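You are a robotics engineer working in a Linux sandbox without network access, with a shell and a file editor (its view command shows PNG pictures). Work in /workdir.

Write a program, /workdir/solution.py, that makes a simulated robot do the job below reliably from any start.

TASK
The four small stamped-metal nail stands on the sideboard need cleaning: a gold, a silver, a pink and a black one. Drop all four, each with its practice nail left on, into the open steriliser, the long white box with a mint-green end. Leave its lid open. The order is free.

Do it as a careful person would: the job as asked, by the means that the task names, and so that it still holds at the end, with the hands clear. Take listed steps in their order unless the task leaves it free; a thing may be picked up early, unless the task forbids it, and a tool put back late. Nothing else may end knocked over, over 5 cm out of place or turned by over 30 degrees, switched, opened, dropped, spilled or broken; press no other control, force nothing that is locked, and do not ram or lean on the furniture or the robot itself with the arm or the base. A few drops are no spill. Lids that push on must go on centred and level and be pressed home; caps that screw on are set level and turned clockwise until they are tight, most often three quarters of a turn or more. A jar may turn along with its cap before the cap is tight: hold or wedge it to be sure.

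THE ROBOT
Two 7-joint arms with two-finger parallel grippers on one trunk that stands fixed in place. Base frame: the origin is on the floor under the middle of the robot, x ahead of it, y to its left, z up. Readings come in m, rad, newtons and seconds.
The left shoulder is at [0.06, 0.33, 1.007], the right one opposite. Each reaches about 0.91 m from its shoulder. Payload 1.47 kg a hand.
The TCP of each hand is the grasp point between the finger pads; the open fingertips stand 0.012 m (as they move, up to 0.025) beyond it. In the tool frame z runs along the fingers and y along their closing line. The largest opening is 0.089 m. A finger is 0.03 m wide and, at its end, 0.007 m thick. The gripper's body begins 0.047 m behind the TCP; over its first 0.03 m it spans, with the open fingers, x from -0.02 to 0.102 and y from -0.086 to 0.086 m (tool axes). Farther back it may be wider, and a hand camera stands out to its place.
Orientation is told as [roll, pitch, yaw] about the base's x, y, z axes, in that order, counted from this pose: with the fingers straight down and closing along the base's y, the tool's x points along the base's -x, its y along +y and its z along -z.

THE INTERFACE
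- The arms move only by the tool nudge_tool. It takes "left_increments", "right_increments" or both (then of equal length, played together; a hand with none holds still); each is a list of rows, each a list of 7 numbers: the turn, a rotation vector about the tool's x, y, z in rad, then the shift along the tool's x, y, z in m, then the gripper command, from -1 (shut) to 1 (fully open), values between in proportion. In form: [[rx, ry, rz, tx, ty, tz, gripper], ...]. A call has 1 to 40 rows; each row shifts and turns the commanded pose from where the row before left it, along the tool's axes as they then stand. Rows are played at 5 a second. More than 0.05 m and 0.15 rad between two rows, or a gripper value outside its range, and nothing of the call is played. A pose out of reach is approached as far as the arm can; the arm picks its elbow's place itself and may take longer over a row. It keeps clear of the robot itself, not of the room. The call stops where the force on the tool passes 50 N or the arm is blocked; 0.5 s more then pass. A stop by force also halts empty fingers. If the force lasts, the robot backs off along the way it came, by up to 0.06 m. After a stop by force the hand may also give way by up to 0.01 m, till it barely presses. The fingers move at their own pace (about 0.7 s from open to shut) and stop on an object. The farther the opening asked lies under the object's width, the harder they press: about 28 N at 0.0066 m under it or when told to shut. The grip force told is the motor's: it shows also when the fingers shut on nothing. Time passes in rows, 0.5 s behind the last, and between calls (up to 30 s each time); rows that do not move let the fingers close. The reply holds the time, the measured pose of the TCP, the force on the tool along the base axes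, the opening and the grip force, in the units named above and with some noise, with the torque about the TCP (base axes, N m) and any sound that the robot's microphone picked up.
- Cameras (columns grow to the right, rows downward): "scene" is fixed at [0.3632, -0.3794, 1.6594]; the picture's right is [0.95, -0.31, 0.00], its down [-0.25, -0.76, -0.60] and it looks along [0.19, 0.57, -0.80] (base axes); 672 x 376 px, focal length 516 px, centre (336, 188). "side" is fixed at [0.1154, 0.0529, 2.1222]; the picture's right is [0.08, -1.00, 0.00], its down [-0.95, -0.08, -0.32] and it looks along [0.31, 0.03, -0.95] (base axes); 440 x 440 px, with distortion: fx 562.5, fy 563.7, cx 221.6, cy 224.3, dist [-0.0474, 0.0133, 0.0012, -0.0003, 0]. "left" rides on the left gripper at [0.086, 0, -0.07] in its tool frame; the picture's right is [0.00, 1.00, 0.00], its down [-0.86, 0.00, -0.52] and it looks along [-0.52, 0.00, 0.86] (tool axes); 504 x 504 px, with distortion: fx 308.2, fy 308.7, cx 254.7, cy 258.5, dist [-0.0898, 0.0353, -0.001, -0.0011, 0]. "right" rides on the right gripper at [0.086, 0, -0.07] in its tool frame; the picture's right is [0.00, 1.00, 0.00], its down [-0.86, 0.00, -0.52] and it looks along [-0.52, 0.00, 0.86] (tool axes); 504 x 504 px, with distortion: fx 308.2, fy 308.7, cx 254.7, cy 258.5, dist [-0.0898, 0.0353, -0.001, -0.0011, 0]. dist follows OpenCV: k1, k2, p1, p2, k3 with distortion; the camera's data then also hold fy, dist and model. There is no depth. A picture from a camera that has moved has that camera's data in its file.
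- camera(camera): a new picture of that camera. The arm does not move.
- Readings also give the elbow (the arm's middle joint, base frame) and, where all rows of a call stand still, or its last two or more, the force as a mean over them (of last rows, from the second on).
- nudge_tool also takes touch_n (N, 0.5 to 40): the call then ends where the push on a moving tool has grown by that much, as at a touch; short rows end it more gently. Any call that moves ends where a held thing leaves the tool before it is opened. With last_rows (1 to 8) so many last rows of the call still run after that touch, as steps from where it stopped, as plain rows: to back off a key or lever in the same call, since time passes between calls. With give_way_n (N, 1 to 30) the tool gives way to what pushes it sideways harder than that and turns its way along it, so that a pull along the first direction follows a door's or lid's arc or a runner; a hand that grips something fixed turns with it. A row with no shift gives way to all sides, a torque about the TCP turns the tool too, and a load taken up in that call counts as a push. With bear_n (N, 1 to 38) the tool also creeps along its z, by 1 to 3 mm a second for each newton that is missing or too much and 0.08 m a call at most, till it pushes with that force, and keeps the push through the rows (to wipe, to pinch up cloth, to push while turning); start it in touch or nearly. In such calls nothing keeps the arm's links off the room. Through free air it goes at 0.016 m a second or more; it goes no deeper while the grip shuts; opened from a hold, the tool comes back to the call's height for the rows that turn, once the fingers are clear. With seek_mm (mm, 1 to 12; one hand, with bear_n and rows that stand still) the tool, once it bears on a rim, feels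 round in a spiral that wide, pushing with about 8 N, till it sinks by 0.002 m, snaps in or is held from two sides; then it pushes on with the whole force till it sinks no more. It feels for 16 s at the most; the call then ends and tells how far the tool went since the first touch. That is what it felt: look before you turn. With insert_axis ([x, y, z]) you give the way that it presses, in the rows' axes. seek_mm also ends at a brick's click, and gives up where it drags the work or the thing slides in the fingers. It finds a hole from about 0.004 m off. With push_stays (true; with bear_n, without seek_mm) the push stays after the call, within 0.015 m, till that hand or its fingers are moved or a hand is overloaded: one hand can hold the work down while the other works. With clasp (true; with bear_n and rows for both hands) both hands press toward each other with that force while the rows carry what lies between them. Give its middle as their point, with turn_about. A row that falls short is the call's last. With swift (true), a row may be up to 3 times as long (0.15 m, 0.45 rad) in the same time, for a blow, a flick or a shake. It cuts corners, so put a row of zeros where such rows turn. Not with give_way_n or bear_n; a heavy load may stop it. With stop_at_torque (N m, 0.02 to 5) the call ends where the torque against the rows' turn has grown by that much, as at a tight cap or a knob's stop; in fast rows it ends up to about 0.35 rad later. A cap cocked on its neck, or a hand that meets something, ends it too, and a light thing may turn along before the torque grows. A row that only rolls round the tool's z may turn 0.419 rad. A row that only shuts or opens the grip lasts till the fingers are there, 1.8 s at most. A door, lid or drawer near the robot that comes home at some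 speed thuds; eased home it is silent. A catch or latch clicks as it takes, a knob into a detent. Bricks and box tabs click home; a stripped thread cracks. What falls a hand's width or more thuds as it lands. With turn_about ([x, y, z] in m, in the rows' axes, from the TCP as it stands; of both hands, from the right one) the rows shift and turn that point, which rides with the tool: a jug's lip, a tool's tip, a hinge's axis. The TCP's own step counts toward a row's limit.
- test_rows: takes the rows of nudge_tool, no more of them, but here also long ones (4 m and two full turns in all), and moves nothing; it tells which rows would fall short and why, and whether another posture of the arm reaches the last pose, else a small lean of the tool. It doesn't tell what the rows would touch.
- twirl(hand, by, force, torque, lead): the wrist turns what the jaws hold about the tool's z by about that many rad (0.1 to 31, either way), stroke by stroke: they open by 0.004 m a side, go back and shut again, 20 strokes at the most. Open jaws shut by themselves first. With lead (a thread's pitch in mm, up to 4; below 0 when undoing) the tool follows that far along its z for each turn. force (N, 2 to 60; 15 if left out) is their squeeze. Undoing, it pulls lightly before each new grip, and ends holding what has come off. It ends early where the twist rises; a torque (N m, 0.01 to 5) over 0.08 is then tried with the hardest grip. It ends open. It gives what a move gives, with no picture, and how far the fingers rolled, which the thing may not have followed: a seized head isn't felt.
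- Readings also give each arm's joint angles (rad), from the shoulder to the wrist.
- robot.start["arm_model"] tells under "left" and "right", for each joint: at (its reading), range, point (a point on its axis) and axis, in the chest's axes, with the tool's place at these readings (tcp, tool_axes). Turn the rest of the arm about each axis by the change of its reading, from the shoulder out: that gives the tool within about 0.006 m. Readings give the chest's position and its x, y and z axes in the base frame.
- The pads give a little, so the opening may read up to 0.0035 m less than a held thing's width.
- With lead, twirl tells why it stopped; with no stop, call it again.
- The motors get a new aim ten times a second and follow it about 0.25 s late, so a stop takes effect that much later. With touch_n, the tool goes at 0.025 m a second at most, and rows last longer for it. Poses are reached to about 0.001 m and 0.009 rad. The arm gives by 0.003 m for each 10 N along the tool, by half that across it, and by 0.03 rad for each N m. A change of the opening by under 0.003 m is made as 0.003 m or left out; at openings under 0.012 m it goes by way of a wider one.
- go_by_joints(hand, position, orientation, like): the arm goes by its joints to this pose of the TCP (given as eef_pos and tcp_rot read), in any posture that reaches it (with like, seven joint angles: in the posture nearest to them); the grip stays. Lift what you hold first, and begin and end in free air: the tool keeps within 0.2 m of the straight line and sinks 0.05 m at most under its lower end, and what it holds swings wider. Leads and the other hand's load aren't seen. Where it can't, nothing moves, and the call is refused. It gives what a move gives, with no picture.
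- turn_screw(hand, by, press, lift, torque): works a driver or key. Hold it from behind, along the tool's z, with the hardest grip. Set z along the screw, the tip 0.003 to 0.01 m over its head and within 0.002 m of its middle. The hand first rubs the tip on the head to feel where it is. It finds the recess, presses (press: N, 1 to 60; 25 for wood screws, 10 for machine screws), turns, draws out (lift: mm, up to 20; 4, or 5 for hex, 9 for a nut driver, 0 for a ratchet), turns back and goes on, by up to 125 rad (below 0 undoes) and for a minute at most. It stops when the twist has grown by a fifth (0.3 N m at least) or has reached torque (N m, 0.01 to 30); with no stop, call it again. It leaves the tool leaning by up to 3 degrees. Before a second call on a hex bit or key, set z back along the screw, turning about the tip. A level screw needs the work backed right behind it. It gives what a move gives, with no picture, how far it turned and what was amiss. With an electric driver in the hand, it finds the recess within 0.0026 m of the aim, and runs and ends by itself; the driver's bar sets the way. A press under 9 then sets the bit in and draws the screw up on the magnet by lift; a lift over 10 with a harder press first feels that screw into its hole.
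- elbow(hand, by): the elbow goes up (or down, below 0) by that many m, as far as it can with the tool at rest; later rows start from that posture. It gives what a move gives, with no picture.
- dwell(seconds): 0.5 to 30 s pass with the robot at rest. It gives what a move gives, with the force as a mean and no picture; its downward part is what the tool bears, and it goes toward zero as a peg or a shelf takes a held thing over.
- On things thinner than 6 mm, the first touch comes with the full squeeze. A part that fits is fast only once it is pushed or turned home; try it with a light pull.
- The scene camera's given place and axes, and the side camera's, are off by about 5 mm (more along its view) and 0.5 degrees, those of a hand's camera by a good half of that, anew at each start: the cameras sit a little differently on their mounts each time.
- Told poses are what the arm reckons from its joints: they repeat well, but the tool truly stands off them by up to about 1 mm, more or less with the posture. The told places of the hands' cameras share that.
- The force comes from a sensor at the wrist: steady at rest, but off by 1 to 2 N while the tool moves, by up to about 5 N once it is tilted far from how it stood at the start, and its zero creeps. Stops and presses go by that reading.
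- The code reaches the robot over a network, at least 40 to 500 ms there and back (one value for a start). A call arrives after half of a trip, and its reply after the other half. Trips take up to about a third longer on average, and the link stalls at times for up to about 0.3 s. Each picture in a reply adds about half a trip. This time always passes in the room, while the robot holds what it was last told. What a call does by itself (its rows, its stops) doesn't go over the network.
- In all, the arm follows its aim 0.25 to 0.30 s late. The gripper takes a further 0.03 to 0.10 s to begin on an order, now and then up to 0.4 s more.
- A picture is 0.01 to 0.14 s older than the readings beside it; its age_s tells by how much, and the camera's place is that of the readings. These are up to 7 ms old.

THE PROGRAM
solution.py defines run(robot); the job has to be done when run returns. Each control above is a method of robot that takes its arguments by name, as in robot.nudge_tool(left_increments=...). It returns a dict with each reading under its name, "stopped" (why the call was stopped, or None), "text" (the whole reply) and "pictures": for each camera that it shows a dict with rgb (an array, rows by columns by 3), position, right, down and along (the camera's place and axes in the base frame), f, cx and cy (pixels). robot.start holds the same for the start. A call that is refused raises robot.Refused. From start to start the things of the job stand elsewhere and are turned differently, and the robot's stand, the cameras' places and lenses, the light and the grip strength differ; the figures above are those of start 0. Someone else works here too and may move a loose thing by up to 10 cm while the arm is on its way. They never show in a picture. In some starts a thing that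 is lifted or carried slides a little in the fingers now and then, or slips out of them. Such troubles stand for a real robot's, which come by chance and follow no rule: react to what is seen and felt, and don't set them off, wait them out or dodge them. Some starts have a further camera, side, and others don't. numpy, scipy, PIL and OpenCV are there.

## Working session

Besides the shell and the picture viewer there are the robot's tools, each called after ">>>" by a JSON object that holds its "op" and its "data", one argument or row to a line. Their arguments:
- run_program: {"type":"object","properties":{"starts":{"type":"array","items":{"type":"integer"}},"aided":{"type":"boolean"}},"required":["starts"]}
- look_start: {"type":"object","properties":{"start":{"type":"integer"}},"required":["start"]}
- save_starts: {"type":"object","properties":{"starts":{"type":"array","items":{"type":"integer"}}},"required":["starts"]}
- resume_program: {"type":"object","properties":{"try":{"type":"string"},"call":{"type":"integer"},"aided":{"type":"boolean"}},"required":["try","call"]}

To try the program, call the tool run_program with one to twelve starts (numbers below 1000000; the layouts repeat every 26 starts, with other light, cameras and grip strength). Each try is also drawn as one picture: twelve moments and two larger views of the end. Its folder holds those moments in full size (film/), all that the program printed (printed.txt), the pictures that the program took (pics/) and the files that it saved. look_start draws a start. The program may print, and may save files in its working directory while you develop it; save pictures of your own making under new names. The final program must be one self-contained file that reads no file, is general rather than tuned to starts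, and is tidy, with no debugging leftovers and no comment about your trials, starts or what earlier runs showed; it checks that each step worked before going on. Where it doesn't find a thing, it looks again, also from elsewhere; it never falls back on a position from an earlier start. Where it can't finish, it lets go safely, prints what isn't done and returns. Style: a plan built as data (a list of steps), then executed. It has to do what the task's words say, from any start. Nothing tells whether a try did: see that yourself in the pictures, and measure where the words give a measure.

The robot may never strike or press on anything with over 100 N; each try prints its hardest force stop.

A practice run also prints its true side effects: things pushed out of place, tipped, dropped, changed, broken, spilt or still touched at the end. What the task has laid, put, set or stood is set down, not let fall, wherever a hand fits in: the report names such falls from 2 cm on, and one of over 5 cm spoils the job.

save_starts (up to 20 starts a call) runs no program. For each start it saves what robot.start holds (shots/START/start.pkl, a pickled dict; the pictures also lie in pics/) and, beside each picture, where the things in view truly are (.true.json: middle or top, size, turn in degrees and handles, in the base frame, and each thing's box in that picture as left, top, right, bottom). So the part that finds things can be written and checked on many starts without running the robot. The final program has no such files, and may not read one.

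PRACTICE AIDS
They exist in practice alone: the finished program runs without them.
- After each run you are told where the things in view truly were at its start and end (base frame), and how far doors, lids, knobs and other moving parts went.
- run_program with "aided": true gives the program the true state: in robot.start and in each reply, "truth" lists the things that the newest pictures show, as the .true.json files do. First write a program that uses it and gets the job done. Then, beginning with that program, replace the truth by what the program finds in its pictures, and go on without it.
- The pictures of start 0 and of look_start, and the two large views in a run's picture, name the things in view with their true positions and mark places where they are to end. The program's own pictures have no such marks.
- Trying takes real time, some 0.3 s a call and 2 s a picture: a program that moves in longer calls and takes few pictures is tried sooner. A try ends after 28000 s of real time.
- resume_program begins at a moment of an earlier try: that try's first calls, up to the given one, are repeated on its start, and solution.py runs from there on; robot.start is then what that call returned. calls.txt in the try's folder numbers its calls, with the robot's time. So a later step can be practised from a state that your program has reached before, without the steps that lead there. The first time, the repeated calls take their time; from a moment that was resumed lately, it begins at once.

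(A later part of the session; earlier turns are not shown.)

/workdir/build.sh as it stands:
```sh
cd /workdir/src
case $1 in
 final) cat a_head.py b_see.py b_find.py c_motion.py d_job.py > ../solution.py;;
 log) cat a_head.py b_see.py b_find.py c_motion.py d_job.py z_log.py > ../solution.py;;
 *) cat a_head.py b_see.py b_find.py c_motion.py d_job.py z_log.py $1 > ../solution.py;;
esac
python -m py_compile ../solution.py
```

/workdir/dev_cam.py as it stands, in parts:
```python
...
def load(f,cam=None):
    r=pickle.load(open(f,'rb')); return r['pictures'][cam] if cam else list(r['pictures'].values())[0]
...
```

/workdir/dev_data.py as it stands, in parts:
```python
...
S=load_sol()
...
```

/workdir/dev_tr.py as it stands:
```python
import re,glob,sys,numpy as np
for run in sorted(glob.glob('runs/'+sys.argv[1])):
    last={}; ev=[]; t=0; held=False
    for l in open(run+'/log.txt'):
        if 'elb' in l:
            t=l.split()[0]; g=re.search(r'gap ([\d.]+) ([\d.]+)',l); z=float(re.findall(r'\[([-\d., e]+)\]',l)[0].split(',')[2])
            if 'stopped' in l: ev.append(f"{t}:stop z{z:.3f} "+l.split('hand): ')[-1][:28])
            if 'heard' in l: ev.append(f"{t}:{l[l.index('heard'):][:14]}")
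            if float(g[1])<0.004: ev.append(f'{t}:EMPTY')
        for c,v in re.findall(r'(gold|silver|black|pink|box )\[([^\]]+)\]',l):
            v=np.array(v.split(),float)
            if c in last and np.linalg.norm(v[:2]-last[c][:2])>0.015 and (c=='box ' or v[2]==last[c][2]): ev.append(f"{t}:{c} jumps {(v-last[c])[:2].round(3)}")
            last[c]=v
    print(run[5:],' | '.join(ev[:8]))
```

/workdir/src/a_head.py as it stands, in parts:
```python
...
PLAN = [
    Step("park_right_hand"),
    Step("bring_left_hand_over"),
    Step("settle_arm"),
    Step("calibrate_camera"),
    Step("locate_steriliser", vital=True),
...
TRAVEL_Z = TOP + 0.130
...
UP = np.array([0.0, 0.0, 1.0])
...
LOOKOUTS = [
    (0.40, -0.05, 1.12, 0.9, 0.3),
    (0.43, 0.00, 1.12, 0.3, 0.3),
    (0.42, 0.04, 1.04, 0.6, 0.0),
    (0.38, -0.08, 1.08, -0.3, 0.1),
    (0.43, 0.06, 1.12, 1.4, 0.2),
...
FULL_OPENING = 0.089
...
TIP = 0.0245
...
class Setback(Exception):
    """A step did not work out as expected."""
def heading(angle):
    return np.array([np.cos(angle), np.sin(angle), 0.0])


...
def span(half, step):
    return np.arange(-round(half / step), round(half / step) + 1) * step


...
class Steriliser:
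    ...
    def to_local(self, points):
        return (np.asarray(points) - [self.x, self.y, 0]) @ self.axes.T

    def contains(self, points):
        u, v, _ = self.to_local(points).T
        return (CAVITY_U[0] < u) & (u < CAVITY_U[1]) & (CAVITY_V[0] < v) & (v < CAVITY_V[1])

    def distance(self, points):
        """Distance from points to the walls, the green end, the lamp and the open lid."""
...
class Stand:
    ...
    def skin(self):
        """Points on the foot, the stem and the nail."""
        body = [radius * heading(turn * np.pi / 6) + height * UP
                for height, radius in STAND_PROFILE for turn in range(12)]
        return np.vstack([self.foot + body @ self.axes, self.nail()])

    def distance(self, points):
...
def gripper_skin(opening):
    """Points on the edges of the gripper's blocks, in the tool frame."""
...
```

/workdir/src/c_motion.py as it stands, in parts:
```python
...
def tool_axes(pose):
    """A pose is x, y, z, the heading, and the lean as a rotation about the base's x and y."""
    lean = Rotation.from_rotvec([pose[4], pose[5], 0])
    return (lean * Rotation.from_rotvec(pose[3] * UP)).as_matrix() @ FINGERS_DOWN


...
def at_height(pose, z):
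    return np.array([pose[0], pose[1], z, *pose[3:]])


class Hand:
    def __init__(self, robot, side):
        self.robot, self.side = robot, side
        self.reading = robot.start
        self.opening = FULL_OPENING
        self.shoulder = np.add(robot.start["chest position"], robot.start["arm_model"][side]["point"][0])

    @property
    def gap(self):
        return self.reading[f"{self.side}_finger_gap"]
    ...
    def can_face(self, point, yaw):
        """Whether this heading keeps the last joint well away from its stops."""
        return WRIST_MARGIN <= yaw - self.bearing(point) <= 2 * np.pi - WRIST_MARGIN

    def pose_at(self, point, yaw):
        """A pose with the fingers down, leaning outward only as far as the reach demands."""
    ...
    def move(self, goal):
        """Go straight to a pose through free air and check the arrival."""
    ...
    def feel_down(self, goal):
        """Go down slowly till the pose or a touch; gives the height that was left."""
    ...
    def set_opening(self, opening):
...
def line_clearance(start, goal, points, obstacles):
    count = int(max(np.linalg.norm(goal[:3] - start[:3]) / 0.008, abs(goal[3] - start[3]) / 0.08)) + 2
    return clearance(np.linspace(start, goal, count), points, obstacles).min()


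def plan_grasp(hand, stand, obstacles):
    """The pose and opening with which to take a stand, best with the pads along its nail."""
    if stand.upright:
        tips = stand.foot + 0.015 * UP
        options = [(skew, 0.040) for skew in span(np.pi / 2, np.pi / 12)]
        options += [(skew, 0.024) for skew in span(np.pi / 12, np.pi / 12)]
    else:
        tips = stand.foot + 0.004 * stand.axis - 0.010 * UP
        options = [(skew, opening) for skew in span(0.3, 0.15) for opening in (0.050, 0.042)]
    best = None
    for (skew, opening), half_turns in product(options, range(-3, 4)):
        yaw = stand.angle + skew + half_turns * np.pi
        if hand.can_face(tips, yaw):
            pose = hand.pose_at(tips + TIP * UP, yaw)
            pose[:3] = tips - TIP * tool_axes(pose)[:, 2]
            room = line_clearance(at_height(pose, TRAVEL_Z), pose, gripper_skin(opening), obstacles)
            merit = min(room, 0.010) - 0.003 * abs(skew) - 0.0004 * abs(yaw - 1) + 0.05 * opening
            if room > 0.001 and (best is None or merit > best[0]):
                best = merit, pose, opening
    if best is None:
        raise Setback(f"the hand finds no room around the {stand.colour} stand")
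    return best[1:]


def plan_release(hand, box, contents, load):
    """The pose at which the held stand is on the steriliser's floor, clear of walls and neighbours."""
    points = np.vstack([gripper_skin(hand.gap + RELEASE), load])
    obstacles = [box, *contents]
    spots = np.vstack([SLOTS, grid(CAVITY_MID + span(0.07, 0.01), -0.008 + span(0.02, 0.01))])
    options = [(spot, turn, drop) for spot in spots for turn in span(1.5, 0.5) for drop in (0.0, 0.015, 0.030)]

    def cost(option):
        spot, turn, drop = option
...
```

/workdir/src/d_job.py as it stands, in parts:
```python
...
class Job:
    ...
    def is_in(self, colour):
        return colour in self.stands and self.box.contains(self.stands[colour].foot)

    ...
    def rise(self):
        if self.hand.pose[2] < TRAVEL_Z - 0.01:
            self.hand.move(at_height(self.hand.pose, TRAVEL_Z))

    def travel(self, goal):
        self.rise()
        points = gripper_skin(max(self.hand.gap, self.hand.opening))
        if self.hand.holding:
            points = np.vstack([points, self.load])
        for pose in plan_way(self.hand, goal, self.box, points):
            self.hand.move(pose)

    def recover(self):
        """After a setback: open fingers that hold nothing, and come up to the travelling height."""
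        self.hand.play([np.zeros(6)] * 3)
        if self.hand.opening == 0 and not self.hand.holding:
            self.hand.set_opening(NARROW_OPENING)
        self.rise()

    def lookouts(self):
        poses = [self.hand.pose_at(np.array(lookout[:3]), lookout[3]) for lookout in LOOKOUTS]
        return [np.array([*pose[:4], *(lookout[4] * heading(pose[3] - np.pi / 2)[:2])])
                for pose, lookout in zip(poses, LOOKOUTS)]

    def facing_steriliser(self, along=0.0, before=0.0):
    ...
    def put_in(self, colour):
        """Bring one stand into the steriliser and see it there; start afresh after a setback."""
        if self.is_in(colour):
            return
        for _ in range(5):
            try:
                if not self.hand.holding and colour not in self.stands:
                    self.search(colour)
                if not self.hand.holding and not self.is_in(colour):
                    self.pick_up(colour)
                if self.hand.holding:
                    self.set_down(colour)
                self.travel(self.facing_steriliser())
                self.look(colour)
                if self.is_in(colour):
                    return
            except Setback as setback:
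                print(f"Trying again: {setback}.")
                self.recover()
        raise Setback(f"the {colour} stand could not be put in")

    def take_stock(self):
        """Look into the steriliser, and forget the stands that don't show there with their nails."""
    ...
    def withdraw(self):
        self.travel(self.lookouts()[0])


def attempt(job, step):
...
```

>>> {"op": "run_program", "data": {
  "starts": [4,7,18,19],
  "aided": true
}}

```text
start 4: the program ran to its end; ended at 204 s after 106 calls; force stops 0; side effects: none; picture: runs/019_start4/film.png
truly, at the start (base frame, m): gold nail stand middle [0.44, 0.02, 0.818], turned -90.0 degrees; tool steriliser middle [0.623, 0.205, 0.834], turned -100.0 degrees; silver nail stand middle [0.44, 0.21, 0.818], turned -90.0 degrees; black nail stand middle [0.44, 0.3, 0.818], turned -90.0 degrees; pink nail stand middle [0.43, 0.12, 0.818], turned 0.0 degrees; disinfectant spray trigger middle [0.5, -0.269, 0.98], turned to -0.0 degrees (shut 0.0, open 20.0); practice nail middle [0.44, 0.02, 0.836], turned -90.0 degrees; steriliser start button middle [0.582, 0.1, 0.868], slid to -0.0 (shut 0.0, open 0.002); cocoa polish bottle middle [0.666, 0.02, 1.334], turned -95.0 degrees; practice nail middle [0.43, 0.12, 0.836], turned 0.0 degrees; sand polish bottle middle [0.658, -0.116, 1.334], turned -77.0 degrees; lemon polish bottle middle [0.658, 0.088, 1.334], turned -104.0 degrees; ash brush cap middle [0.65, -0.048, 1.349], turned -86.0 degrees; plum polish bottle middle [0.65, 0.36, 1.334], turned -104.0 degrees; cocoa brush cap middle [0.666, 0.02, 1.349], turned -95.0 degrees; sand brush cap middle [0.658, -0.116, 1.349], turned -77.0 degrees
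truly, at the end (base frame, m): gold nail stand middle [0.634, 0.301, 0.83], turned -157.0 degrees; tool steriliser middle [0.623, 0.205, 0.834], turned -100.0 degrees; silver nail stand middle [0.625, 0.256, 0.83], turned -161.0 degrees; black nail stand middle [0.617, 0.212, 0.83], turned -166.0 degrees; pink nail stand middle [0.611, 0.17, 0.83], turned 8.0 degrees; disinfectant spray trigger middle [0.5, -0.269, 0.98], turned to -0.0 degrees (shut 0.0, open 20.0); sand polish bottle middle [0.658, -0.116, 1.334], turned -77.0 degrees; steriliser start button middle [0.582, 0.1, 0.868], slid to -0.0 (shut 0.0, open 0.002); ash brush cap middle [0.65, -0.048, 1.349], turned -86.0 degrees; lemon polish bottle middle [0.658, 0.088, 1.334], turned -104.0 degrees; sand brush cap middle [0.658, -0.116, 1.349], turned -77.0 degrees; disinfectant spray middle [0.5, -0.3, 0.912], turned -90.0 degrees; cocoa brush cap middle [0.666, 0.02, 1.349], turned -95.0 degrees; lemon brush cap middle [0.658, 0.088, 1.349], turned -104.0 degrees; sky polish bottle middle [0.65, 0.156, 1.334], turned -77.0 degrees; sky brush cap middle [0.65, 0.156, 1.349], turned -77.0 degrees
truly, parts that move: disinfectant spray trigger turns from 0 (shut) to 20 (open) degrees: -0 at the start, -0 to -0 on the way, -0 at the end; steriliser start button slides from 0 (shut) to 2 (open) mm: -0 at the start, -0 to -0 on the way, -0 at the end; steriliser lid turns from 0 (shut) to 105 (open) degrees: 105 at the start, 105 to 105 on the way, 105 at the end; left sideboard door turns from 0 (shut) to 108 (open) degrees: 0 at the start, 0 to 0 on the way, 0 at the end; top sideboard drawer slides from 0 (shut) to 308 (open) mm: 0 at the start, 0 to 0 on the way, 0 at the end
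shift black [-0.035 -0.08   0.   ]
shift box [0.031 0.079 0.   ]
shift silver [ 0.056 -0.061  0.   ]
shift box [-0.033  0.065  0.   ]
shift pink [ 0.005 -0.061  0.   ]
shift box [0.    0.066 0.   ]
shift gold [ 0.05  -0.038  0.   ]
shift box [ 0.069 -0.052  0.   ]
All four stands are in the steriliser, with their nails on.
max elbow y 0.343 cpu 16.7

start 7: the program ran to its end; ended at 221 s after 112 calls; force stops 0; side effects: none; picture: runs/019_start7/film.png
truly, at the start (base frame, m): gold nail stand middle [0.39, -0.08, 0.818], turned -90.0 degrees; tool steriliser middle [0.616, 0.079, 0.834], turned -99.0 degrees; silver nail stand middle [0.39, 0.11, 0.818], turned -90.0 degrees; black nail stand middle [0.39, 0.2, 0.818], turned -90.0 degrees; pink nail stand middle [0.38, 0.02, 0.818], turned 0.0 degrees; practice nail middle [0.39, 0.2, 0.836], turned -90.0 degrees; ash polish bottle middle [0.6, -0.148, 1.334], turned -86.0 degrees; cocoa polish bottle middle [0.616, -0.08, 1.334], turned -95.0 degrees; lemon polish bottle middle [0.608, -0.012, 1.334], turned -104.0 degrees; mint polish bottle middle [0.616, 0.124, 1.334], turned -86.0 degrees; practice nail middle [0.39, -0.08, 0.836], turned -90.0 degrees; practice nail middle [0.39, 0.11, 0.836], turned -90.0 degrees; sky polish bottle middle [0.6, 0.056, 1.334], turned -77.0 degrees; ash brush cap middle [0.6, -0.148, 1.349], turned -86.0 degrees; sand polish bottle middle [0.608, -0.216, 1.334], turned -77.0 degrees; cocoa brush cap middle [0.616, -0.08, 1.349], turned -95.0 degrees
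truly, at the end (base frame, m): gold nail stand middle [0.619, 0.174, 0.83], turned -169.0 degrees; tool steriliser middle [0.616, 0.079, 0.834], turned -99.0 degrees; silver nail stand middle [0.616, 0.13, 0.83], turned -174.0 degrees; black nail stand middle [0.61, 0.086, 0.83], turned -178.0 degrees; pink nail stand middle [0.604, 0.045, 0.83], turned -2.0 degrees; disinfectant spray trigger middle [0.45, -0.369, 0.98], turned to -0.0 degrees (shut 0.0, open 20.0); lemon polish bottle middle [0.608, -0.012, 1.334], turned -104.0 degrees; cocoa polish bottle middle [0.616, -0.08, 1.334], turned -95.0 degrees; ash polish bottle middle [0.6, -0.148, 1.334], turned -86.0 degrees; sky polish bottle middle [0.6, 0.056, 1.334], turned -77.0 degrees; steriliser start button middle [0.578, -0.027, 0.868], slid to -0.0 (shut 0.0, open 0.002); lemon brush cap middle [0.608, -0.012, 1.349], turned -104.0 degrees; cocoa brush cap middle [0.616, -0.08, 1.349], turned -95.0 degrees; ash brush cap middle [0.6, -0.148, 1.349], turned -86.0 degrees; sky brush cap middle [0.6, 0.056, 1.349], turned -77.0 degrees; sand polish bottle middle [0.608, -0.216, 1.334], turned -77.0 degrees
truly, parts that move: disinfectant spray trigger turns from 0 (shut) to 20 (open) degrees: -0 at the start, -0 to -0 on the way, -0 at the end; steriliser lid turns from 0 (shut) to 105 (open) degrees: 105 at the start, 105 to 105 on the way, 105 at the end; steriliser start button slides from 0 (shut) to 2 (open) mm: -0 at the start, -0 to -0 on the way, -0 at the end; top sideboard drawer slides from 0 (shut) to 308 (open) mm: 0 at the start, 0 to 0 on the way, 0 at the end
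shift black [-0.034 -0.05   0.   ]
shift box [ 0.089 -0.041  0.   ]
shift silver [-0.003 -0.093  0.   ]
shift box [-0.086  0.025  0.   ]
shift pink [ 0.068 -0.047  0.   ]
shift box [ 0.057 -0.055  0.   ]
shift gold [ 0.066 -0.065  0.   ]
shift box [-0.049 -0.072  0.   ]
All four stands are in the steriliser, with their nails on.
max elbow y 0.3462 cpu 19.6

start 18: the program ran to its end; ended at 242 s after 134 calls; force stops 0; side effects: none; picture: runs/019_start18/film.png
truly, at the start (base frame, m): gold nail stand middle [0.44, -0.03, 0.818], turned -90.0 degrees; tool steriliser middle [0.649, 0.002, 0.834], turned 7.0 degrees; silver nail stand middle [0.44, 0.16, 0.818], turned -90.0 degrees; black nail stand middle [0.44, 0.25, 0.818], turned -90.0 degrees; pink nail stand middle [0.43, 0.07, 0.818], turned 0.0 degrees; practice nail middle [0.44, -0.03, 0.836], turned -90.0 degrees; disinfectant spray trigger middle [0.5, -0.319, 0.98], turned to -0.0 degrees (shut 0.0, open 20.0); practice nail middle [0.44, 0.25, 0.836], turned -90.0 degrees; practice nail middle [0.43, 0.07, 0.836], turned 0.0 degrees; steriliser lid middle [0.612, 0.071, 0.915], turned to 105.0 degrees (shut 0.0, open 105.0); practice nail middle [0.44, 0.16, 0.836], turned -90.0 degrees; disinfectant spray middle [0.5, -0.35, 0.912], turned -90.0 degrees; sand polish bottle middle [0.658, -0.166, 1.334], turned -77.0 degrees; tool steriliser plug middle [0.788, -0.2, 0.92], turned -90.0 degrees
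truly, at the end (base frame, m): gold nail stand middle [0.6, -0.011, 0.83], turned -82.0 degrees; tool steriliser middle [0.649, 0.002, 0.834], turned 7.0 degrees; silver nail stand middle [0.562, -0.017, 0.83], turned -82.0 degrees; black nail stand middle [0.691, -0.006, 0.83], turned -75.0 degrees; pink nail stand middle [0.643, -0.006, 0.83], turned 97.0 degrees; disinfectant spray trigger middle [0.5, -0.319, 0.98], turned to -0.0 degrees (shut 0.0, open 20.0); steriliser lid middle [0.612, 0.071, 0.915], turned to 105.0 degrees (shut 0.0, open 105.0); practice nail middle [0.562, -0.016, 0.848], turned -82.0 degrees; practice nail middle [0.6, -0.011, 0.848], turned -82.0 degrees; sand polish bottle middle [0.658, -0.166, 1.334], turned -77.0 degrees; disinfectant spray middle [0.5, -0.35, 0.912], turned -90.0 degrees; practice nail middle [0.643, -0.006, 0.848], turned 97.0 degrees; practice nail middle [0.691, -0.006, 0.848], turned -75.0 degrees; sponge middle [0.47, -0.48, 0.816]; steriliser start button middle [0.761, -0.005, 0.868], slid to -0.0 (shut 0.0, open 0.002)
truly, parts that move: disinfectant spray trigger turns from 0 (shut) to 20 (open) degrees: -0 at the start, -0 to -0 on the way, -0 at the end; steriliser lid turns from 0 (shut) to 105 (open) degrees: 105 at the start, 105 to 105 on the way, 105 at the end; steriliser start button slides from 0 (shut) to 2 (open) mm: -0 at the start, -0 to -0 on the way, -0 at the end; left sideboard door turns from 0 (shut) to 108 (open) degrees: 0 at the start, 0 to 0 on the way, 0 at the end; top sideboard drawer slides from 0 (shut) to 308 (open) mm: 0 at the start, 0 to 0 on the way, 0 at the end
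shift black [ 0.015 -0.086  0.   ]
shift box [-0.084  0.042  0.   ]
shift silver [ 0.033 -0.056  0.   ]
Trying again: the hand finds no room around the silver stand.
Trying again: the hand finds no room around the silver stand.
Trying again: the hand finds no room around the silver stand.
Trying again: the hand finds no room around the silver stand.
Trying again: the hand finds no room around the silver stand.
The step put_in failed: the silver stand could not be put in.
shift pink [ 0.04  -0.063  0.   ]
shift box [0.076 0.024 0.   ]
shift gold [-0.019  0.062  0.   ]
shift box [0.061 0.016 0.   ]
shift box [-0.005 -0.06   0.   ]
All four stands are in the steriliser, with their nails on.
max elbow y 0.339 cpu 22.3

start 19: the program ran to its end; ended at 261 s after 137 calls; force stops 0; side effects: none; picture: runs/019_start19/film.png
truly, at the start (base frame, m): gold nail stand middle [0.44, 0.02, 0.818], turned -90.0 degrees; tool steriliser middle [0.61, 0.154, 0.834], turned -129.0 degrees; silver nail stand middle [0.44, 0.21, 0.818], turned -90.0 degrees; black nail stand middle [0.44, 0.3, 0.818], turned -90.0 degrees; pink nail stand middle [0.43, 0.12, 0.818], turned 0.0 degrees; practice nail middle [0.44, 0.02, 0.836], turned -90.0 degrees; disinfectant spray trigger middle [0.5, -0.269, 0.98], turned to -0.0 degrees (shut 0.0, open 20.0); steriliser start button middle [0.524, 0.082, 0.868], slid to -0.0 (shut 0.0, open 0.002); practice nail middle [0.43, 0.12, 0.836], turned 0.0 degrees; practice nail middle [0.44, 0.3, 0.836], turned -90.0 degrees; practice nail middle [0.44, 0.21, 0.836], turned -90.0 degrees; plum polish bottle middle [0.65, 0.36, 1.334], turned -104.0 degrees; ash polish bottle middle [0.65, -0.048, 1.334], turned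 -86.0 degrees; disinfectant spray middle [0.5, -0.3, 0.912], turned -90.0 degrees; coral polish bottle middle [0.658, 0.292, 1.334], turned -95.0 degrees; sand polish bottle middle [0.658, -0.116, 1.334], turned -77.0 degrees
truly, at the end (base frame, m): gold nail stand middle [0.637, 0.199, 0.83], turned -133.0 degrees; tool steriliser middle [0.61, 0.154, 0.834], turned -129.0 degrees; silver nail stand middle [0.665, 0.232, 0.83], turned -164.0 degrees; black nail stand middle [0.611, 0.164, 0.83], turned -171.0 degrees; pink nail stand middle [0.582, 0.13, 0.83], turned 18.0 degrees; disinfectant spray trigger middle [0.5, -0.269, 0.98], turned to -0.0 degrees (shut 0.0, open 20.0); steriliser start button middle [0.524, 0.082, 0.868], slid to -0.0 (shut 0.0, open 0.002); ash polish bottle middle [0.65, -0.048, 1.334], turned -86.0 degrees; sand polish bottle middle [0.658, -0.116, 1.334], turned -77.0 degrees; cocoa polish bottle middle [0.666, 0.02, 1.334], turned -95.0 degrees; ash brush cap middle [0.65, -0.048, 1.349], turned -86.0 degrees; lemon polish bottle middle [0.658, 0.088, 1.334], turned -104.0 degrees; disinfectant spray middle [0.5, -0.3, 0.912], turned -90.0 degrees; sand brush cap middle [0.658, -0.116, 1.349], turned -77.0 degrees; cocoa brush cap middle [0.666, 0.02, 1.349], turned -95.0 degrees; practice nail middle [0.582, 0.13, 0.848], turned 18.0 degrees
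truly, parts that move: disinfectant spray trigger turns from 0 (shut) to 20 (open) degrees: -0 at the start, -0 to -0 on the way, -0 at the end; steriliser start button slides from 0 (shut) to 2 (open) mm: -0 at the start, -0 to -0 on the way, -0 at the end; steriliser lid turns from 0 (shut) to 105 (open) degrees: 105 at the start, 105 to 105 on the way, 105 at the end; left sideboard door turns from 0 (shut) to 108 (open) degrees: 0 at the start, 0 to 0 on the way, 0 at the end; top sideboard drawer slides from 0 (shut) to 308 (open) mm: 0 at the start, 0 to 0 on the way, 0 at the end
shift black [-0.035 -0.08   0.   ]
shift box [0.031 0.079 0.   ]
shift silver [-0.033  0.065  0.   ]
shift box [ 0.005 -0.061  0.   ]
shift pink [0.    0.066 0.   ]
Trying again: the pink stand does not stay in one place.
shift box [-0.068 -0.008  0.   ]
shift gold [ 0.05  -0.038  0.   ]
shift box [ 0.069 -0.052  0.   ]
All four stands are in the steriliser, with their nails on.
max elbow y 0.3431 cpu 27.2
```

```bash
cd /workdir && export OMP_NUM_THREADS=1 && python dev_tr.py '019*'; awk '/^look 1[4-9]|^look 2[0-3]/{p=1} /^look 24/{p=0} p' runs/019_start19/log.txt | cut -c1-190 | sed 's/F\[.*gap/gap/' | cut -c1-150
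```

```text
019_start18 60.8:stop z0.863 the force on the tool change | 61.9:stop z0.863 the force on the tool change
019_start19 
019_start4 54.8:stop z0.851 the force on the tool change
019_start7 206.6:stop z0.852 the force on the tool change
look 14
   box None gold[0.4384 0.0196 0.8   ]a270s1.92 pink[0.4284 0.1188 0.8   ]a0s1.82 black[0.6236 0.1672 0.8   ]a190s1.48 clutter 0
96.7 [0.5645, 0.1638, 0.9298] [-0.002, 0.003, 0.126] gap 0.0112 27.7 j7 -2.686 elb [0.1751, 0.2971, 1.279] q [0.248, 0.239, 0.075]  []
look 15
   box [   0.61      0.1529 -128.6356]  clutter 0
99.0 [0.5803, 0.1293, 0.9296] [0.0, -0.004, 0.086] gap 0.0112 27.9 j7 -2.663 elb [0.195, 0.2849, 1.268] q [0.281, 0.321, 0.099]  []
look 16
   box [   0.6095    0.1524 -128.9794] black[0.6088 0.1632 0.812 ]a190s1.86 clutter 0
102.2 [0.6633, 0.2322, 0.9299] [0.002, -0.002, 0.285] gap 0.0112 28.1 j7 -2.69 elb [0.2472, 0.302, 1.2373] q [0.143, 0.511, 0.023]  []
look 17
   box [   0.6095    0.1524 -128.9794] black[0.61   0.1628 0.812 ]a190s1.97 clutter 0
104.0 [0.6637, 0.2317, 0.922] [0.002, 0.007, 0.292] gap 0.0112 27.9 j7 -2.683 elb [0.2499, 0.301, 1.2339] q [0.143, 0.525, 0.024]  []
108.2 [0.6633, 0.2316, 0.8519] [0.002, 0.0, 0.283] gap 0.0112 28.0 j7 -2.683 elb [0.2641, 0.2998, 1.2219] q [0.136, 0.588, 0.033]  []
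109.9 [0.6633, 0.2316, 0.8519] [0.002, 0.0, 0.283] gap 0.0211 0.1 j7 -2.683 elb [0.2641, 0.2998, 1.2219] q [0.136, 0.588, 0.033]  []
111.5 [0.6629, 0.2321, 0.9303] [0.002, -0.002, 0.283] gap 0.0211 0.0 j7 -2.681 elb [0.247, 0.3041, 1.2369] q [0.126, 0.51, 0.047]  []
113.2 [0.6285, 0.1754, 0.9298] [-0.004, -0.002, 0.189] gap 0.0211 0.0 j7 -2.662 elb [0.2248, 0.2939, 1.252] q [0.185, 0.429, 0.098]  []
look 18
   box [   0.609     0.1499 -128.8648] black[0.61   0.1628 0.812 ]a190s1.87 silver[0.6636 0.2308 0.812 ]a30s1.41 clutter 0
116.7 [0.3991, -0.0492, 0.9309] [-0.003, 0.001, 0.897] gap 0.0211 0.1 j7 -1.368 elb [0.134, 0.2641, 1.2881] q [0.592, 0.166, 0.264]  []
119.0 [0.4005, -0.0503, 1.12] [0.003, -0.298, 0.901] gap 0.0211 0.1 j7 -1.234 elb [0.1329, 0.2449, 1.2831] q [0.717, 0.213, 0.314]  []
120.0 [0.4005, -0.0503, 1.1201] [0.002, -0.297, 0.9] gap 0.0211 0.0 j7 -1.223 elb [0.135, 0.2469, 1.283] q [0.654, 0.216, 0.391]  []
122.4 [0.4007, -0.0495, 0.9296] [-0.002, -0.005, 0.902] gap 0.0403 0.1 j7 -1.34 elb [0.1387, 0.266, 1.2872] q [0.499, 0.178, 0.363]  []
126.5 [0.429, 0.184, 0.9302] [0.005, 0.002, 2.751] gap 0.0403 0.1 j7 -0.049 elb [0.0509, 0.3239, 1.3038] q [0.222, -0.201, 0.147]  []
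look 19
   box None pink[0.432  0.1196 0.8   ]a0s1.93 clutter 0
132.6 [0.4318, 0.1197, 0.9297] [0.004, 0.002, 0.003] gap 0.0403 0.0 j7 -2.625 elb [0.081, 0.317, 1.3042] q [0.466, -0.096, 0.049]  []
look 20
   box [   0.609     0.1499 -128.8648] gold[0.4384 0.0192 0.8   ]a270s1.96 pink[0.4284 0.1188 0.8   ]a0s1.83 clutter 0
135.1 [0.4287, 0.1187, 0.885] [0.004, 0.0, 0.005] gap 0.0403 0.0 j7 -2.615 elb [0.0959, 0.308, 1.302] q [0.466, -0.035, 0.056]  []
look 21
   box [   0.609     0.1499 -128.8648] gold[0.438 0.02  0.8  ]a270s1.96 pink[0.4276 0.1188 0.8   ]a355s1.78 clutter 0
137.6 [0.429, 0.1185, 0.9304] [0.004, 0.0, 0.005] gap 0.0403 0.0 j7 -2.618 elb [0.0779, 0.3169, 1.304] q [0.464, -0.103, 0.056]  []
143.3 [0.4276, 0.1192, 0.93] [0.003, 0.003, 3.047] gap 0.0403 0.1 j7 0.401 elb [0.073, 0.3141, 1.304] q [0.295, -0.115, 0.22]  []
look 22
   box [   0.609     0.1499 -128.8648] gold[0.4424 0.0204 0.8   ]a270s1.90 pink[0.432  0.1196 0.8   ]a0s1.75 clutter 0
150.1 [0.4315, 0.1197, 0.9297] [-0.003, 0.002, 0.005] gap 0.0403 0.0 j7 -2.634 elb [0.0801, 0.3169, 1.3041] q [0.436, -0.098, 0.075]  []
look 23
   box [   0.609     0.1499 -128.8648] gold[0.438  0.0196 0.8   ]a270s1.97 pink[0.428  0.1192 0.8   ]a0s1.85 clutter 0
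153.0 [0.4288, 0.1188, 0.8847] [-0.002, 0.004, -0.003] gap 0.0403 0.0 j7 -2.632 elb [0.0959, 0.3078, 1.302] q [0.438, -0.035, 0.08]  []
```

```bash
cd /workdir && export OMP_NUM_THREADS=1 && python - <<'E'
def sub(p,old,new):
    s=open(p).read(); assert s.count(old)==1,(p,old); open(p,'w').write(s.replace(old,new))
s=open('src/c_motion.py').read()
old=s[s.index('def plan_grasp'):s.index('def plan_release')]
new='''def plan_grasp(hand, stand, obstacles):
    """The pose and opening with which to take a stand: best with the pads along its nail and the hand plumb."""
    if stand.upright:
        tips = stand.foot + 0.015 * UP
        options = [(skew, 0.040) for skew in span(np.pi / 2, np.pi / 12)]
        options += [(skew, 0.024) for skew in span(np.pi / 12, np.pi / 12)]
    else:
        tips = stand.foot + 0.004 * stand.axis - 0.010 * UP
        options = [(skew, opening) for skew in span(0.3, 0.15) for opening in (0.050, 0.042)]
    present = hand.pose[3]
    for pitches in ([0.0], [-0.25, 0.25], [-0.45, 0.45])[:3 if stand.upright else 1]:
        grasps = []
        for (skew, opening), half_turns, pitch in product(options, range(-3, 4), pitches):
            yaw = stand.angle + skew + half_turns * np.pi
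            if hand.can_face(tips, yaw):
                pose = pitched(hand.pose_at(tips + TIP * UP, yaw), pitch)
                pose[:3] = tips - TIP * tool_axes(pose)[:, 2]
                room = line_clearance(at_height(pose, TRAVEL_Z), pose, gripper_skin(opening), obstacles)
                merit = min(room, 0.010) - 0.003 * abs(skew) - 0.0007 * abs(yaw - present) + 0.05 * opening
                if room > 0.002:
                    grasps.append((merit, pose, opening))
        if grasps:
            return max(grasps, key=lambda grasp: grasp[0])[1:]
    raise Setback(f"the hand finds no room around the {stand.colour} stand")


'''
sub('src/c_motion.py',old,new)
sub('src/c_motion.py','''class Hand:
''','''def pitched(pose, pitch):
    """The pose with the fingers tipped up ahead by this much more."""
    return np.array([*pose[:4], *(pose[4:] + pitch * heading(pose[3] - np.pi / 2)[:2])])


class Hand:
''')
sub('src/d_job.py','''        poses = [self.hand.pose_at(np.array(lookout[:3]), lookout[3]) for lookout in LOOKOUTS]
        return [np.array([*pose[:4], *(lookout[4] * heading(pose[3] - np.pi / 2)[:2])])
                for pose, lookout in zip(poses, LOOKOUTS)]
''','''        return [pitched(self.hand.pose_at(np.array(point), yaw), pitch) for *point, yaw, pitch in LOOKOUTS]
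''')
sub('src/d_job.py','''                print(f"Trying again: {setback}.")
                self.recover()
''','''                print(f"Trying again: {setback}.")
                if not self.is_in(colour):
                    self.stands.pop(colour, None)
                self.recover()
''')
E
python - <<'E'
from dev_data import *
class R: pass
r=R(); r.start=pickle.load(open('shots/0/start.pkl','rb')); h=S.Hand(r,'left')
for *p,y,t in S.LOOKOUTS: print(h.pose_at(np.array(p),y).round(3), S.pitched(h.pose_at(np.array(p),y),t).round(3))
E
time python dev_gr.py
```

```text
[ 0.4  -0.05  1.12  0.9  -0.   -0.  ] [ 0.4   -0.05   1.12   0.9    0.235 -0.186]
[ 0.43  0.    1.12  0.3  -0.   -0.  ] [ 0.43   0.     1.12   0.3    0.089 -0.287]
[ 0.42  0.04  1.04  0.6  -0.   -0.  ] [ 0.42  0.04  1.04  0.6   0.   -0.  ]
[ 0.38 -0.08  1.08 -0.3  -0.   -0.  ] [ 0.38  -0.08   1.08  -0.3   -0.03  -0.096]
[ 0.43  0.06  1.12  1.4  -0.   -0.  ] [ 0.43   0.06   1.12   1.4    0.197 -0.034]
640 1
18 pink 0.014 0.116 -19 [-0.14   0.085]
real	1m6.137s
user	1m51.232s
sys	0m7.228s
```

```bash
cd /workdir && cat > src/y_p11.py <<'E'

_plain=_run
def _run(robot):
    rng=np.random.default_rng(int(robot.start['left_eef_pos'][0]*1e4)+5)
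    job=Job(robot); h=job.hand
    for s in PLAN[:5]: attempt(job,s)
    x0=job.stands['gold'].foot[0]
    for c in ('silver','pink','gold'):
        s=job.stands[c]; best=None
        for _ in range(40):
            p=s.foot+rng.uniform(0.05,0.12)*heading(rng.uniform(-1.6,1.6)); m=Stand(c,p,UP,s.angle+rng.uniform(-0.5,0.5))
            others=[o for k,o in job.stands.items() if k!=c]; d=job.box.distance(m.skin()).min()
            if d<0.006 or job.box.contains(p) or min(np.linalg.norm(o.foot-p) for o in others)<0.045 or (best and d>best[0]): continue
            try: pose,op=plan_grasp(h,m,[job.box,*others])
            except Setback: continue
            src=pose.copy(); src[:3]+=s.foot-p; src[3]+=s.angle-m.angle
            if not h.can_face(s.foot,src[3]) or line_clearance(at_height(src,TRAVEL_Z),src,gripper_skin(0.04),[job.box,*others])<0.006: continue
            best=d,m,pose,src
        if best is None: continue
        d,m,pose,src=best; print(c,'to',m.foot.round(3),job.box.to_local(m.foot).round(3),'d',round(d,3),'pose',pose.round(2))
        h.opening=0.04; job.travel(at_height(src,TRAVEL_Z)); h.move(at_height(src,0.875)); h.feel_down(src); h.set_opening(0)
        job.load=(s.skin()-h.pose[:3])@tool_axes(h.pose); job.travel(at_height(pose,TRAVEL_Z)); h.feel_down(pose); h.set_opening(0.024); job.rise()
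        job.stands[c]=m
    job.withdraw(); h.set_opening(FULL_OPENING); print('rearranged at',h.reading['clock'])
    class P:
        start={**robot.start,**h.reading}; Refused=robot.Refused
        camera=robot.camera; go_by_joints=robot.go_by_joints; nudge_tool=robot.nudge_tool
    _plain(P())
E
sh build.sh y_p11.py && echo ok
```

```text
ok
```

>>> {"op": "run_program", "data": {
  "starts": [18,15,16,19],
  "aided": true
}}

```text
start 18: the program ran to its end; ended at 279 s after 137 calls; force stops 0; side effects: none; picture: runs/020_start18/film.png
truly, at the start (base frame, m): gold nail stand middle [0.44, -0.03, 0.818], turned -90.0 degrees; tool steriliser middle [0.649, 0.002, 0.834], turned 7.0 degrees; silver nail stand middle [0.44, 0.16, 0.818], turned -90.0 degrees; black nail stand middle [0.44, 0.25, 0.818], turned -90.0 degrees; pink nail stand middle [0.43, 0.07, 0.818], turned 0.0 degrees; practice nail middle [0.44, -0.03, 0.836], turned -90.0 degrees; disinfectant spray trigger middle [0.5, -0.319, 0.98], turned to -0.0 degrees (shut 0.0, open 20.0); practice nail middle [0.44, 0.25, 0.836], turned -90.0 degrees; practice nail middle [0.43, 0.07, 0.836], turned 0.0 degrees; steriliser lid middle [0.612, 0.071, 0.915], turned to 105.0 degrees (shut 0.0, open 105.0); practice nail middle [0.44, 0.16, 0.836], turned -90.0 degrees; disinfectant spray middle [0.5, -0.35, 0.912], turned -90.0 degrees; sand polish bottle middle [0.658, -0.166, 1.334], turned -77.0 degrees; tool steriliser plug middle [0.788, -0.2, 0.92], turned -90.0 degrees
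truly, at the end (base frame, m): gold nail stand middle [0.555, -0.017, 0.83], turned -82.0 degrees; tool steriliser middle [0.649, 0.002, 0.834], turned 7.0 degrees; silver nail stand middle [0.645, -0.008, 0.83], turned -83.0 degrees; black nail stand middle [0.684, 0.002, 0.83], turned -81.0 degrees; pink nail stand middle [0.6, -0.011, 0.83], turned 97.0 degrees; disinfectant spray trigger middle [0.5, -0.319, 0.98], turned to -0.0 degrees (shut 0.0, open 20.0); practice nail middle [0.555, -0.017, 0.848], turned -82.0 degrees; steriliser lid middle [0.612, 0.071, 0.915], turned to 105.0 degrees (shut 0.0, open 105.0); practice nail middle [0.6, -0.011, 0.848], turned 97.0 degrees; sand polish bottle middle [0.658, -0.166, 1.334], turned -77.0 degrees; disinfectant spray middle [0.5, -0.35, 0.912], turned -90.0 degrees; practice nail middle [0.645, -0.008, 0.848], turned -83.0 degrees; practice nail middle [0.684, 0.002, 0.848], turned -81.0 degrees; sponge middle [0.47, -0.48, 0.816]; steriliser start button middle [0.761, -0.005, 0.868], slid to -0.0 (shut 0.0, open 0.002)
truly, parts that move: disinfectant spray trigger turns from 0 (shut) to 20 (open) degrees: -0 at the start, -0 to -0 on the way, -0 at the end; steriliser lid turns from 0 (shut) to 105 (open) degrees: 105 at the start, 105 to 105 on the way, 105 at the end; steriliser start button slides from 0 (shut) to 2 (open) mm: -0 at the start, -0 to -0 on the way, -0 at the end; left sideboard door turns from 0 (shut) to 108 (open) degrees: 0 at the start, 0 to 0 on the way, 0 at the end; top sideboard drawer slides from 0 (shut) to 308 (open) mm: 0 at the start, 0 to 0 on the way, 0 at the end
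silver to [0.486 0.088 0.8  ] [-0.148  0.105  0.8  ] d 0.035 pose [ 0.48  0.09  0.84  1.89 -0.24 -0.08]
pink to [0.464 0.012 0.8  ] [-0.178  0.032  0.8  ] d 0.025 pose [ 0.46  0.01  0.84  0.26  0.   -0.  ]
gold to [ 0.534 -0.094  0.8  ] [-0.121 -0.081  0.8  ] d 0.01 pose [ 0.53 -0.09  0.84  1.59  0.    0.  ]
rearranged at 104.7
All four stands are in the steriliser, with their nails on.
max elbow y 0.3472 cpu 26.2

start 15: the program crashed; ended at 46 s after 20 calls; force stops 0; side effects: nail tip is still touched; picture: runs/020_start15/film.png
truly, at the start (base frame, m): gold nail stand middle [0.39, -0.03, 0.818], turned -90.0 degrees; tool steriliser middle [0.534, 0.127, 0.834], turned -78.0 degrees; silver nail stand middle [0.39, 0.16, 0.818], turned -90.0 degrees; black nail stand middle [0.39, 0.25, 0.818], turned -90.0 degrees; pink nail stand middle [0.38, 0.07, 0.818], turned 0.0 degrees; practice nail middle [0.39, -0.03, 0.836], turned -90.0 degrees; practice nail middle [0.39, 0.25, 0.836], turned -90.0 degrees; practice nail middle [0.38, 0.07, 0.836], turned 0.0 degrees; practice nail middle [0.39, 0.16, 0.836], turned -90.0 degrees; ash polish bottle middle [0.6, -0.098, 1.334], turned -86.0 degrees; plum polish bottle middle [0.6, 0.31, 1.334], turned -104.0 degrees; coral polish bottle middle [0.608, 0.242, 1.334], turned -95.0 degrees; disinfectant spray trigger middle [0.45, -0.319, 0.98], turned to -0.0 degrees (shut 0.0, open 20.0); cocoa polish bottle middle [0.616, -0.03, 1.334], turned -95.0 degrees; lemon polish bottle middle [0.608, 0.038, 1.334], turned -104.0 degrees; steriliser start button middle [0.535, 0.014, 0.868], slid to -0.0 (shut 0.0, open 0.002)
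truly, at the end (base frame, m): gold nail stand middle [0.39, -0.03, 0.818], turned -90.0 degrees; tool steriliser middle [0.534, 0.127, 0.834], turned -78.0 degrees; silver nail stand middle [0.449, 0.139, 0.818], turned -92.0 degrees; black nail stand middle [0.39, 0.25, 0.818], turned -90.0 degrees; pink nail stand middle [0.38, 0.07, 0.818], turned 0.0 degrees; practice nail middle [0.449, 0.139, 0.836], turned -92.0 degrees; practice nail middle [0.38, 0.07, 0.836], turned 0.0 degrees; practice nail middle [0.39, 0.25, 0.836], turned -90.0 degrees; steriliser start button middle [0.535, 0.014, 0.868], slid to -0.0 (shut 0.0, open 0.002); steriliser lid middle [0.599, 0.169, 0.915], turned to 105.0 degrees (shut 0.0, open 105.0); practice nail middle [0.39, -0.03, 0.836], turned -90.0 degrees; disinfectant spray trigger middle [0.45, -0.319, 0.98], turned to -0.0 degrees (shut 0.0, open 20.0); disinfectant spray middle [0.45, -0.35, 0.912], turned -90.0 degrees; tool steriliser cord middle [0.678, -0.118, 0.817]; sponge middle [0.42, -0.48, 0.816]; sand polish bottle middle [0.608, -0.166, 1.334], turned -77.0 degrees
truly, parts that move: disinfectant spray trigger turns from 0 (shut) to 20 (open) degrees: -0 at the start, -0 to -0 on the way, -0 at the end; steriliser start button slides from 0 (shut) to 2 (open) mm: -0 at the start, -0 to -0 on the way, -0 at the end; steriliser lid turns from 0 (shut) to 105 (open) degrees: 105 at the start, 105 to 105 on the way, 105 at the end; left sideboard door turns from 0 (shut) to 108 (open) degrees: 0 at the start, 0 to 0 on the way, 0 at the end
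silver to [0.45 0.14 0.8 ] [-0.031 -0.079  0.8  ] d 0.009 pose [ 0.45  0.14  0.84  0.25  0.   -0.  ]
Traceback (most recent call last):
  File "solution.py", line 1108, in run
    t=time.process_time(); _run(Proxy()); print('max elbow y',state['elb'],'cpu',round(time.process_time()-t,1))
                           ~~~~^^^^^^^^^
  File "solution.py", line 1130, in _run
    job.load=(s.skin()-h.pose[:3])@tool_axes(h.pose); job.travel(at_height(pose,TRAVEL_Z)); h.feel_down(pose); h.set_opening(0.024); job.rise()
                                                                                                               ~~~~~~~~~~~~~^^^^^^^
  File "solution.py", line 726, in set_opening
    raise Setback(f"the fingers stay at an opening of {self.gap:.3f} m")
<run_path>.Setback: the fingers stay at an opening of 0.028 m

start 16: the program ran to its end; ended at 269 s after 127 calls; force stops 0; side effects: none; picture: runs/020_start16/film.png
truly, at the start (base frame, m): gold nail stand middle [0.44, -0.03, 0.818], turned -90.0 degrees; tool steriliser middle [0.653, 0.129, 0.834], turned -41.0 degrees; silver nail stand middle [0.44, 0.16, 0.818], turned -90.0 degrees; black nail stand middle [0.44, 0.25, 0.818], turned -90.0 degrees; pink nail stand middle [0.43, 0.07, 0.818], turned 0.0 degrees; ash polish bottle middle [0.65, -0.098, 1.334], turned -86.0 degrees; cocoa polish bottle middle [0.666, -0.03, 1.334], turned -95.0 degrees; sand polish bottle middle [0.658, -0.166, 1.334], turned -77.0 degrees; disinfectant spray trigger middle [0.5, -0.319, 0.98], turned to -0.0 degrees (shut 0.0, open 20.0); practice nail middle [0.44, -0.03, 0.836], turned -90.0 degrees; sand brush cap middle [0.658, -0.166, 1.349], turned -77.0 degrees; practice nail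 middle [0.44, 0.25, 0.836], turned -90.0 degrees; sky polish bottle middle [0.65, 0.106, 1.334], turned -77.0 degrees; practice nail middle [0.43, 0.07, 0.836], turned 0.0 degrees; steriliser lid middle [0.68, 0.202, 0.915], turned to 105.0 degrees (shut 0.0, open 105.0); practice nail middle [0.44, 0.16, 0.836], turned -90.0 degrees
truly, at the end (base frame, m): gold nail stand middle [0.582, 0.183, 0.83], turned -131.0 degrees; tool steriliser middle [0.653, 0.129, 0.834], turned -41.0 degrees; silver nail stand middle [0.609, 0.156, 0.83], turned -131.0 degrees; black nail stand middle [0.643, 0.127, 0.83], turned -131.0 degrees; pink nail stand middle [0.675, 0.1, 0.83], turned 49.0 degrees; disinfectant spray trigger middle [0.5, -0.319, 0.98], turned to -0.0 degrees (shut 0.0, open 20.0); ash polish bottle middle [0.65, -0.098, 1.334], turned -86.0 degrees; cocoa polish bottle middle [0.666, -0.03, 1.334], turned -95.0 degrees; sand polish bottle middle [0.658, -0.166, 1.334], turned -77.0 degrees; sky polish bottle middle [0.65, 0.106, 1.334], turned -77.0 degrees; disinfectant spray middle [0.5, -0.35, 0.912], turned -90.0 degrees; sand brush cap middle [0.658, -0.166, 1.349], turned -77.0 degrees; practice nail middle [0.609, 0.156, 0.848], turned -131.0 degrees; practice nail middle [0.582, 0.183, 0.848], turned -131.0 degrees; practice nail middle [0.643, 0.127, 0.848], turned -131.0 degrees; practice nail middle [0.675, 0.099, 0.848], turned 49.0 degrees
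truly, parts that move: disinfectant spray trigger turns from 0 (shut) to 20 (open) degrees: -0 at the start, -0 to -0 on the way, -0 at the end; steriliser lid turns from 0 (shut) to 105 (open) degrees: 105 at the start, 105 to 105 on the way, 105 at the end; steriliser start button slides from 0 (shut) to 2 (open) mm: -0 at the start, -0 to -0 on the way, -0 at the end; left sideboard door turns from 0 (shut) to 108 (open) degrees: 0 at the start, 0 to 0 on the way, 0 at the end; top sideboard drawer slides from 0 (shut) to 308 (open) mm: 0 at the start, 0 to 0 on the way, 0 at the end
silver to [0.483 0.193 0.8  ] [-0.171 -0.06   0.8  ] d 0.018 pose [0.48 0.19 0.84 2.39 0.   0.  ]
pink to [0.506 0.134 0.8  ] [-0.115 -0.089  0.8  ] d 0.018 pose [ 0.51  0.13  0.84  3.65 -0.    0.  ]
gold to [0.498 0.068 0.8  ] [-0.078 -0.144  0.8  ] d 0.073 pose [ 0.5   0.07  0.84  5.17 -0.   -0.  ]
rearranged at 104.2
All four stands are in the steriliser, with their nails on.
max elbow y 0.3292 cpu 20.1

start 19: the program ran to its end; ended at 1928 s after 947 calls; force stops 0; side effects: none; picture: runs/020_start19/film.png
truly, at the start (base frame, m): gold nail stand middle [0.44, 0.02, 0.818], turned -90.0 degrees; tool steriliser middle [0.61, 0.154, 0.834], turned -129.0 degrees; silver nail stand middle [0.44, 0.21, 0.818], turned -90.0 degrees; black nail stand middle [0.44, 0.3, 0.818], turned -90.0 degrees; pink nail stand middle [0.43, 0.12, 0.818], turned 0.0 degrees; practice nail middle [0.44, 0.02, 0.836], turned -90.0 degrees; disinfectant spray trigger middle [0.5, -0.269, 0.98], turned to -0.0 degrees (shut 0.0, open 20.0); steriliser start button middle [0.524, 0.082, 0.868], slid to -0.0 (shut 0.0, open 0.002); practice nail middle [0.43, 0.12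, 0.836], turned 0.0 degrees; practice nail middle [0.44, 0.3, 0.836], turned -90.0 degrees; practice nail middle [0.44, 0.21, 0.836], turned -90.0 degrees; plum polish bottle middle [0.65, 0.36, 1.334], turned -104.0 degrees; ash polish bottle middle [0.65, -0.048, 1.334], turned -86.0 degrees; disinfectant spray middle [0.5, -0.3, 0.912], turned -90.0 degrees; coral polish bottle middle [0.658, 0.292, 1.334], turned -95.0 degrees; sand polish bottle middle [0.658, -0.116, 1.334], turned -77.0 degrees
truly, at the end (base frame, m): gold nail stand middle [0.665, 0.233, 0.83], turned -164.0 degrees; tool steriliser middle [0.61, 0.154, 0.834], turned -129.0 degrees; silver nail stand middle [0.526, 0.175, 0.818], turned -38.0 degrees; black nail stand middle [0.61, 0.165, 0.83], turned -171.0 degrees; pink nail stand middle [0.491, 0.144, 0.818], turned -20.0 degrees; disinfectant spray trigger middle [0.5, -0.269, 0.98], turned to -0.0 degrees (shut 0.0, open 20.0); steriliser start button middle [0.524, 0.082, 0.868], slid to -0.0 (shut 0.0, open 0.002); ash polish bottle middle [0.65, -0.048, 1.334], turned -86.0 degrees; sand polish bottle middle [0.658, -0.116, 1.334], turned -77.0 degrees; cocoa polish bottle middle [0.666, 0.02, 1.334], turned -95.0 degrees; ash brush cap middle [0.65, -0.048, 1.349], turned -86.0 degrees; practice nail middle [0.491, 0.144, 0.836], turned -20.0 degrees; lemon polish bottle middle [0.658, 0.088, 1.334], turned -104.0 degrees; sand brush cap middle [0.658, -0.116, 1.349], turned -77.0 degrees; disinfectant spray middle [0.5, -0.3, 0.912], turned -90.0 degrees; cocoa brush cap middle [0.666, 0.02, 1.349], turned -95.0 degrees
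truly, parts that move: disinfectant spray trigger turns from 0 (shut) to 20 (open) degrees: -0 at the start, -0 to -0 on the way, -0 at the end; steriliser start button slides from 0 (shut) to 2 (open) mm: -0 at the start, -0 to -0 on the way, -0 at the end; steriliser lid turns from 0 (shut) to 105 (open) degrees: 105 at the start, 105 to 105 on the way, 105 at the end; left sideboard door turns from 0 (shut) to 108 (open) degrees: 0 at the start, 0 to 0 on the way, 0 at the end; top sideboard drawer slides from 0 (shut) to 308 (open) mm: 0 at the start, 0 to 0 on the way, 0 at the end
silver to [0.527 0.174 0.8  ] [ 0.028 -0.079  0.8  ] d 0.009 pose [0.53 0.17 0.84 2.48 0.   0.  ]
pink to [0.493 0.144 0.8  ] [ 0.073 -0.086  0.8  ] d 0.015 pose [ 0.49  0.15  0.84  2.77 -0.09 -0.23]
gold to [0.484 0.039 0.8  ] [ 0.16  -0.027  0.8  ] d 0.006 pose [ 0.48  0.04  0.84  4.02 -0.    0.  ]
rearranged at 101.0
Trying again: the silver stand does not stay in one place.
Trying again: the silver stand does not stay in one place.
Trying again: the silver stand does not stay in one place.
Trying again: the silver stand does not stay in one place.
Trying again: the silver stand does not stay in one place.
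The step put_in failed: the silver stand could not be put in.
Trying again: the pink stand does not stay in one place.
Trying again: the pink stand does not stay in one place.
Trying again: the pink stand does not stay in one place.
Trying again: the pink stand does not stay in one place.
Trying again: the pink stand does not stay in one place.
The step put_in failed: the pink stand could not be put in.
Trying again: the silver stand does not stay in one place.
Trying again: the silver stand does not stay in one place.
Trying again: the silver stand does not stay in one place.
Trying again: the silver stand does not stay in one place.
Trying again: the silver stand does not stay in one place.
The step put_in failed: the silver stand could not be put in.
Trying again: the pink stand does not stay in one place.
Trying again: the pink stand does not stay in one place.
Trying again: the pink stand does not stay in one place.
Trying again: the pink stand does not stay in one place.
Trying again: the pink stand does not stay in one place.
The step put_in failed: the pink stand could not be put in.
Not done: the silver stand was not seen in the steriliser with its nail on.
Not done: the pink stand was not seen in the steriliser with its nail on.
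max elbow y 0.3331 cpu 386.4
```

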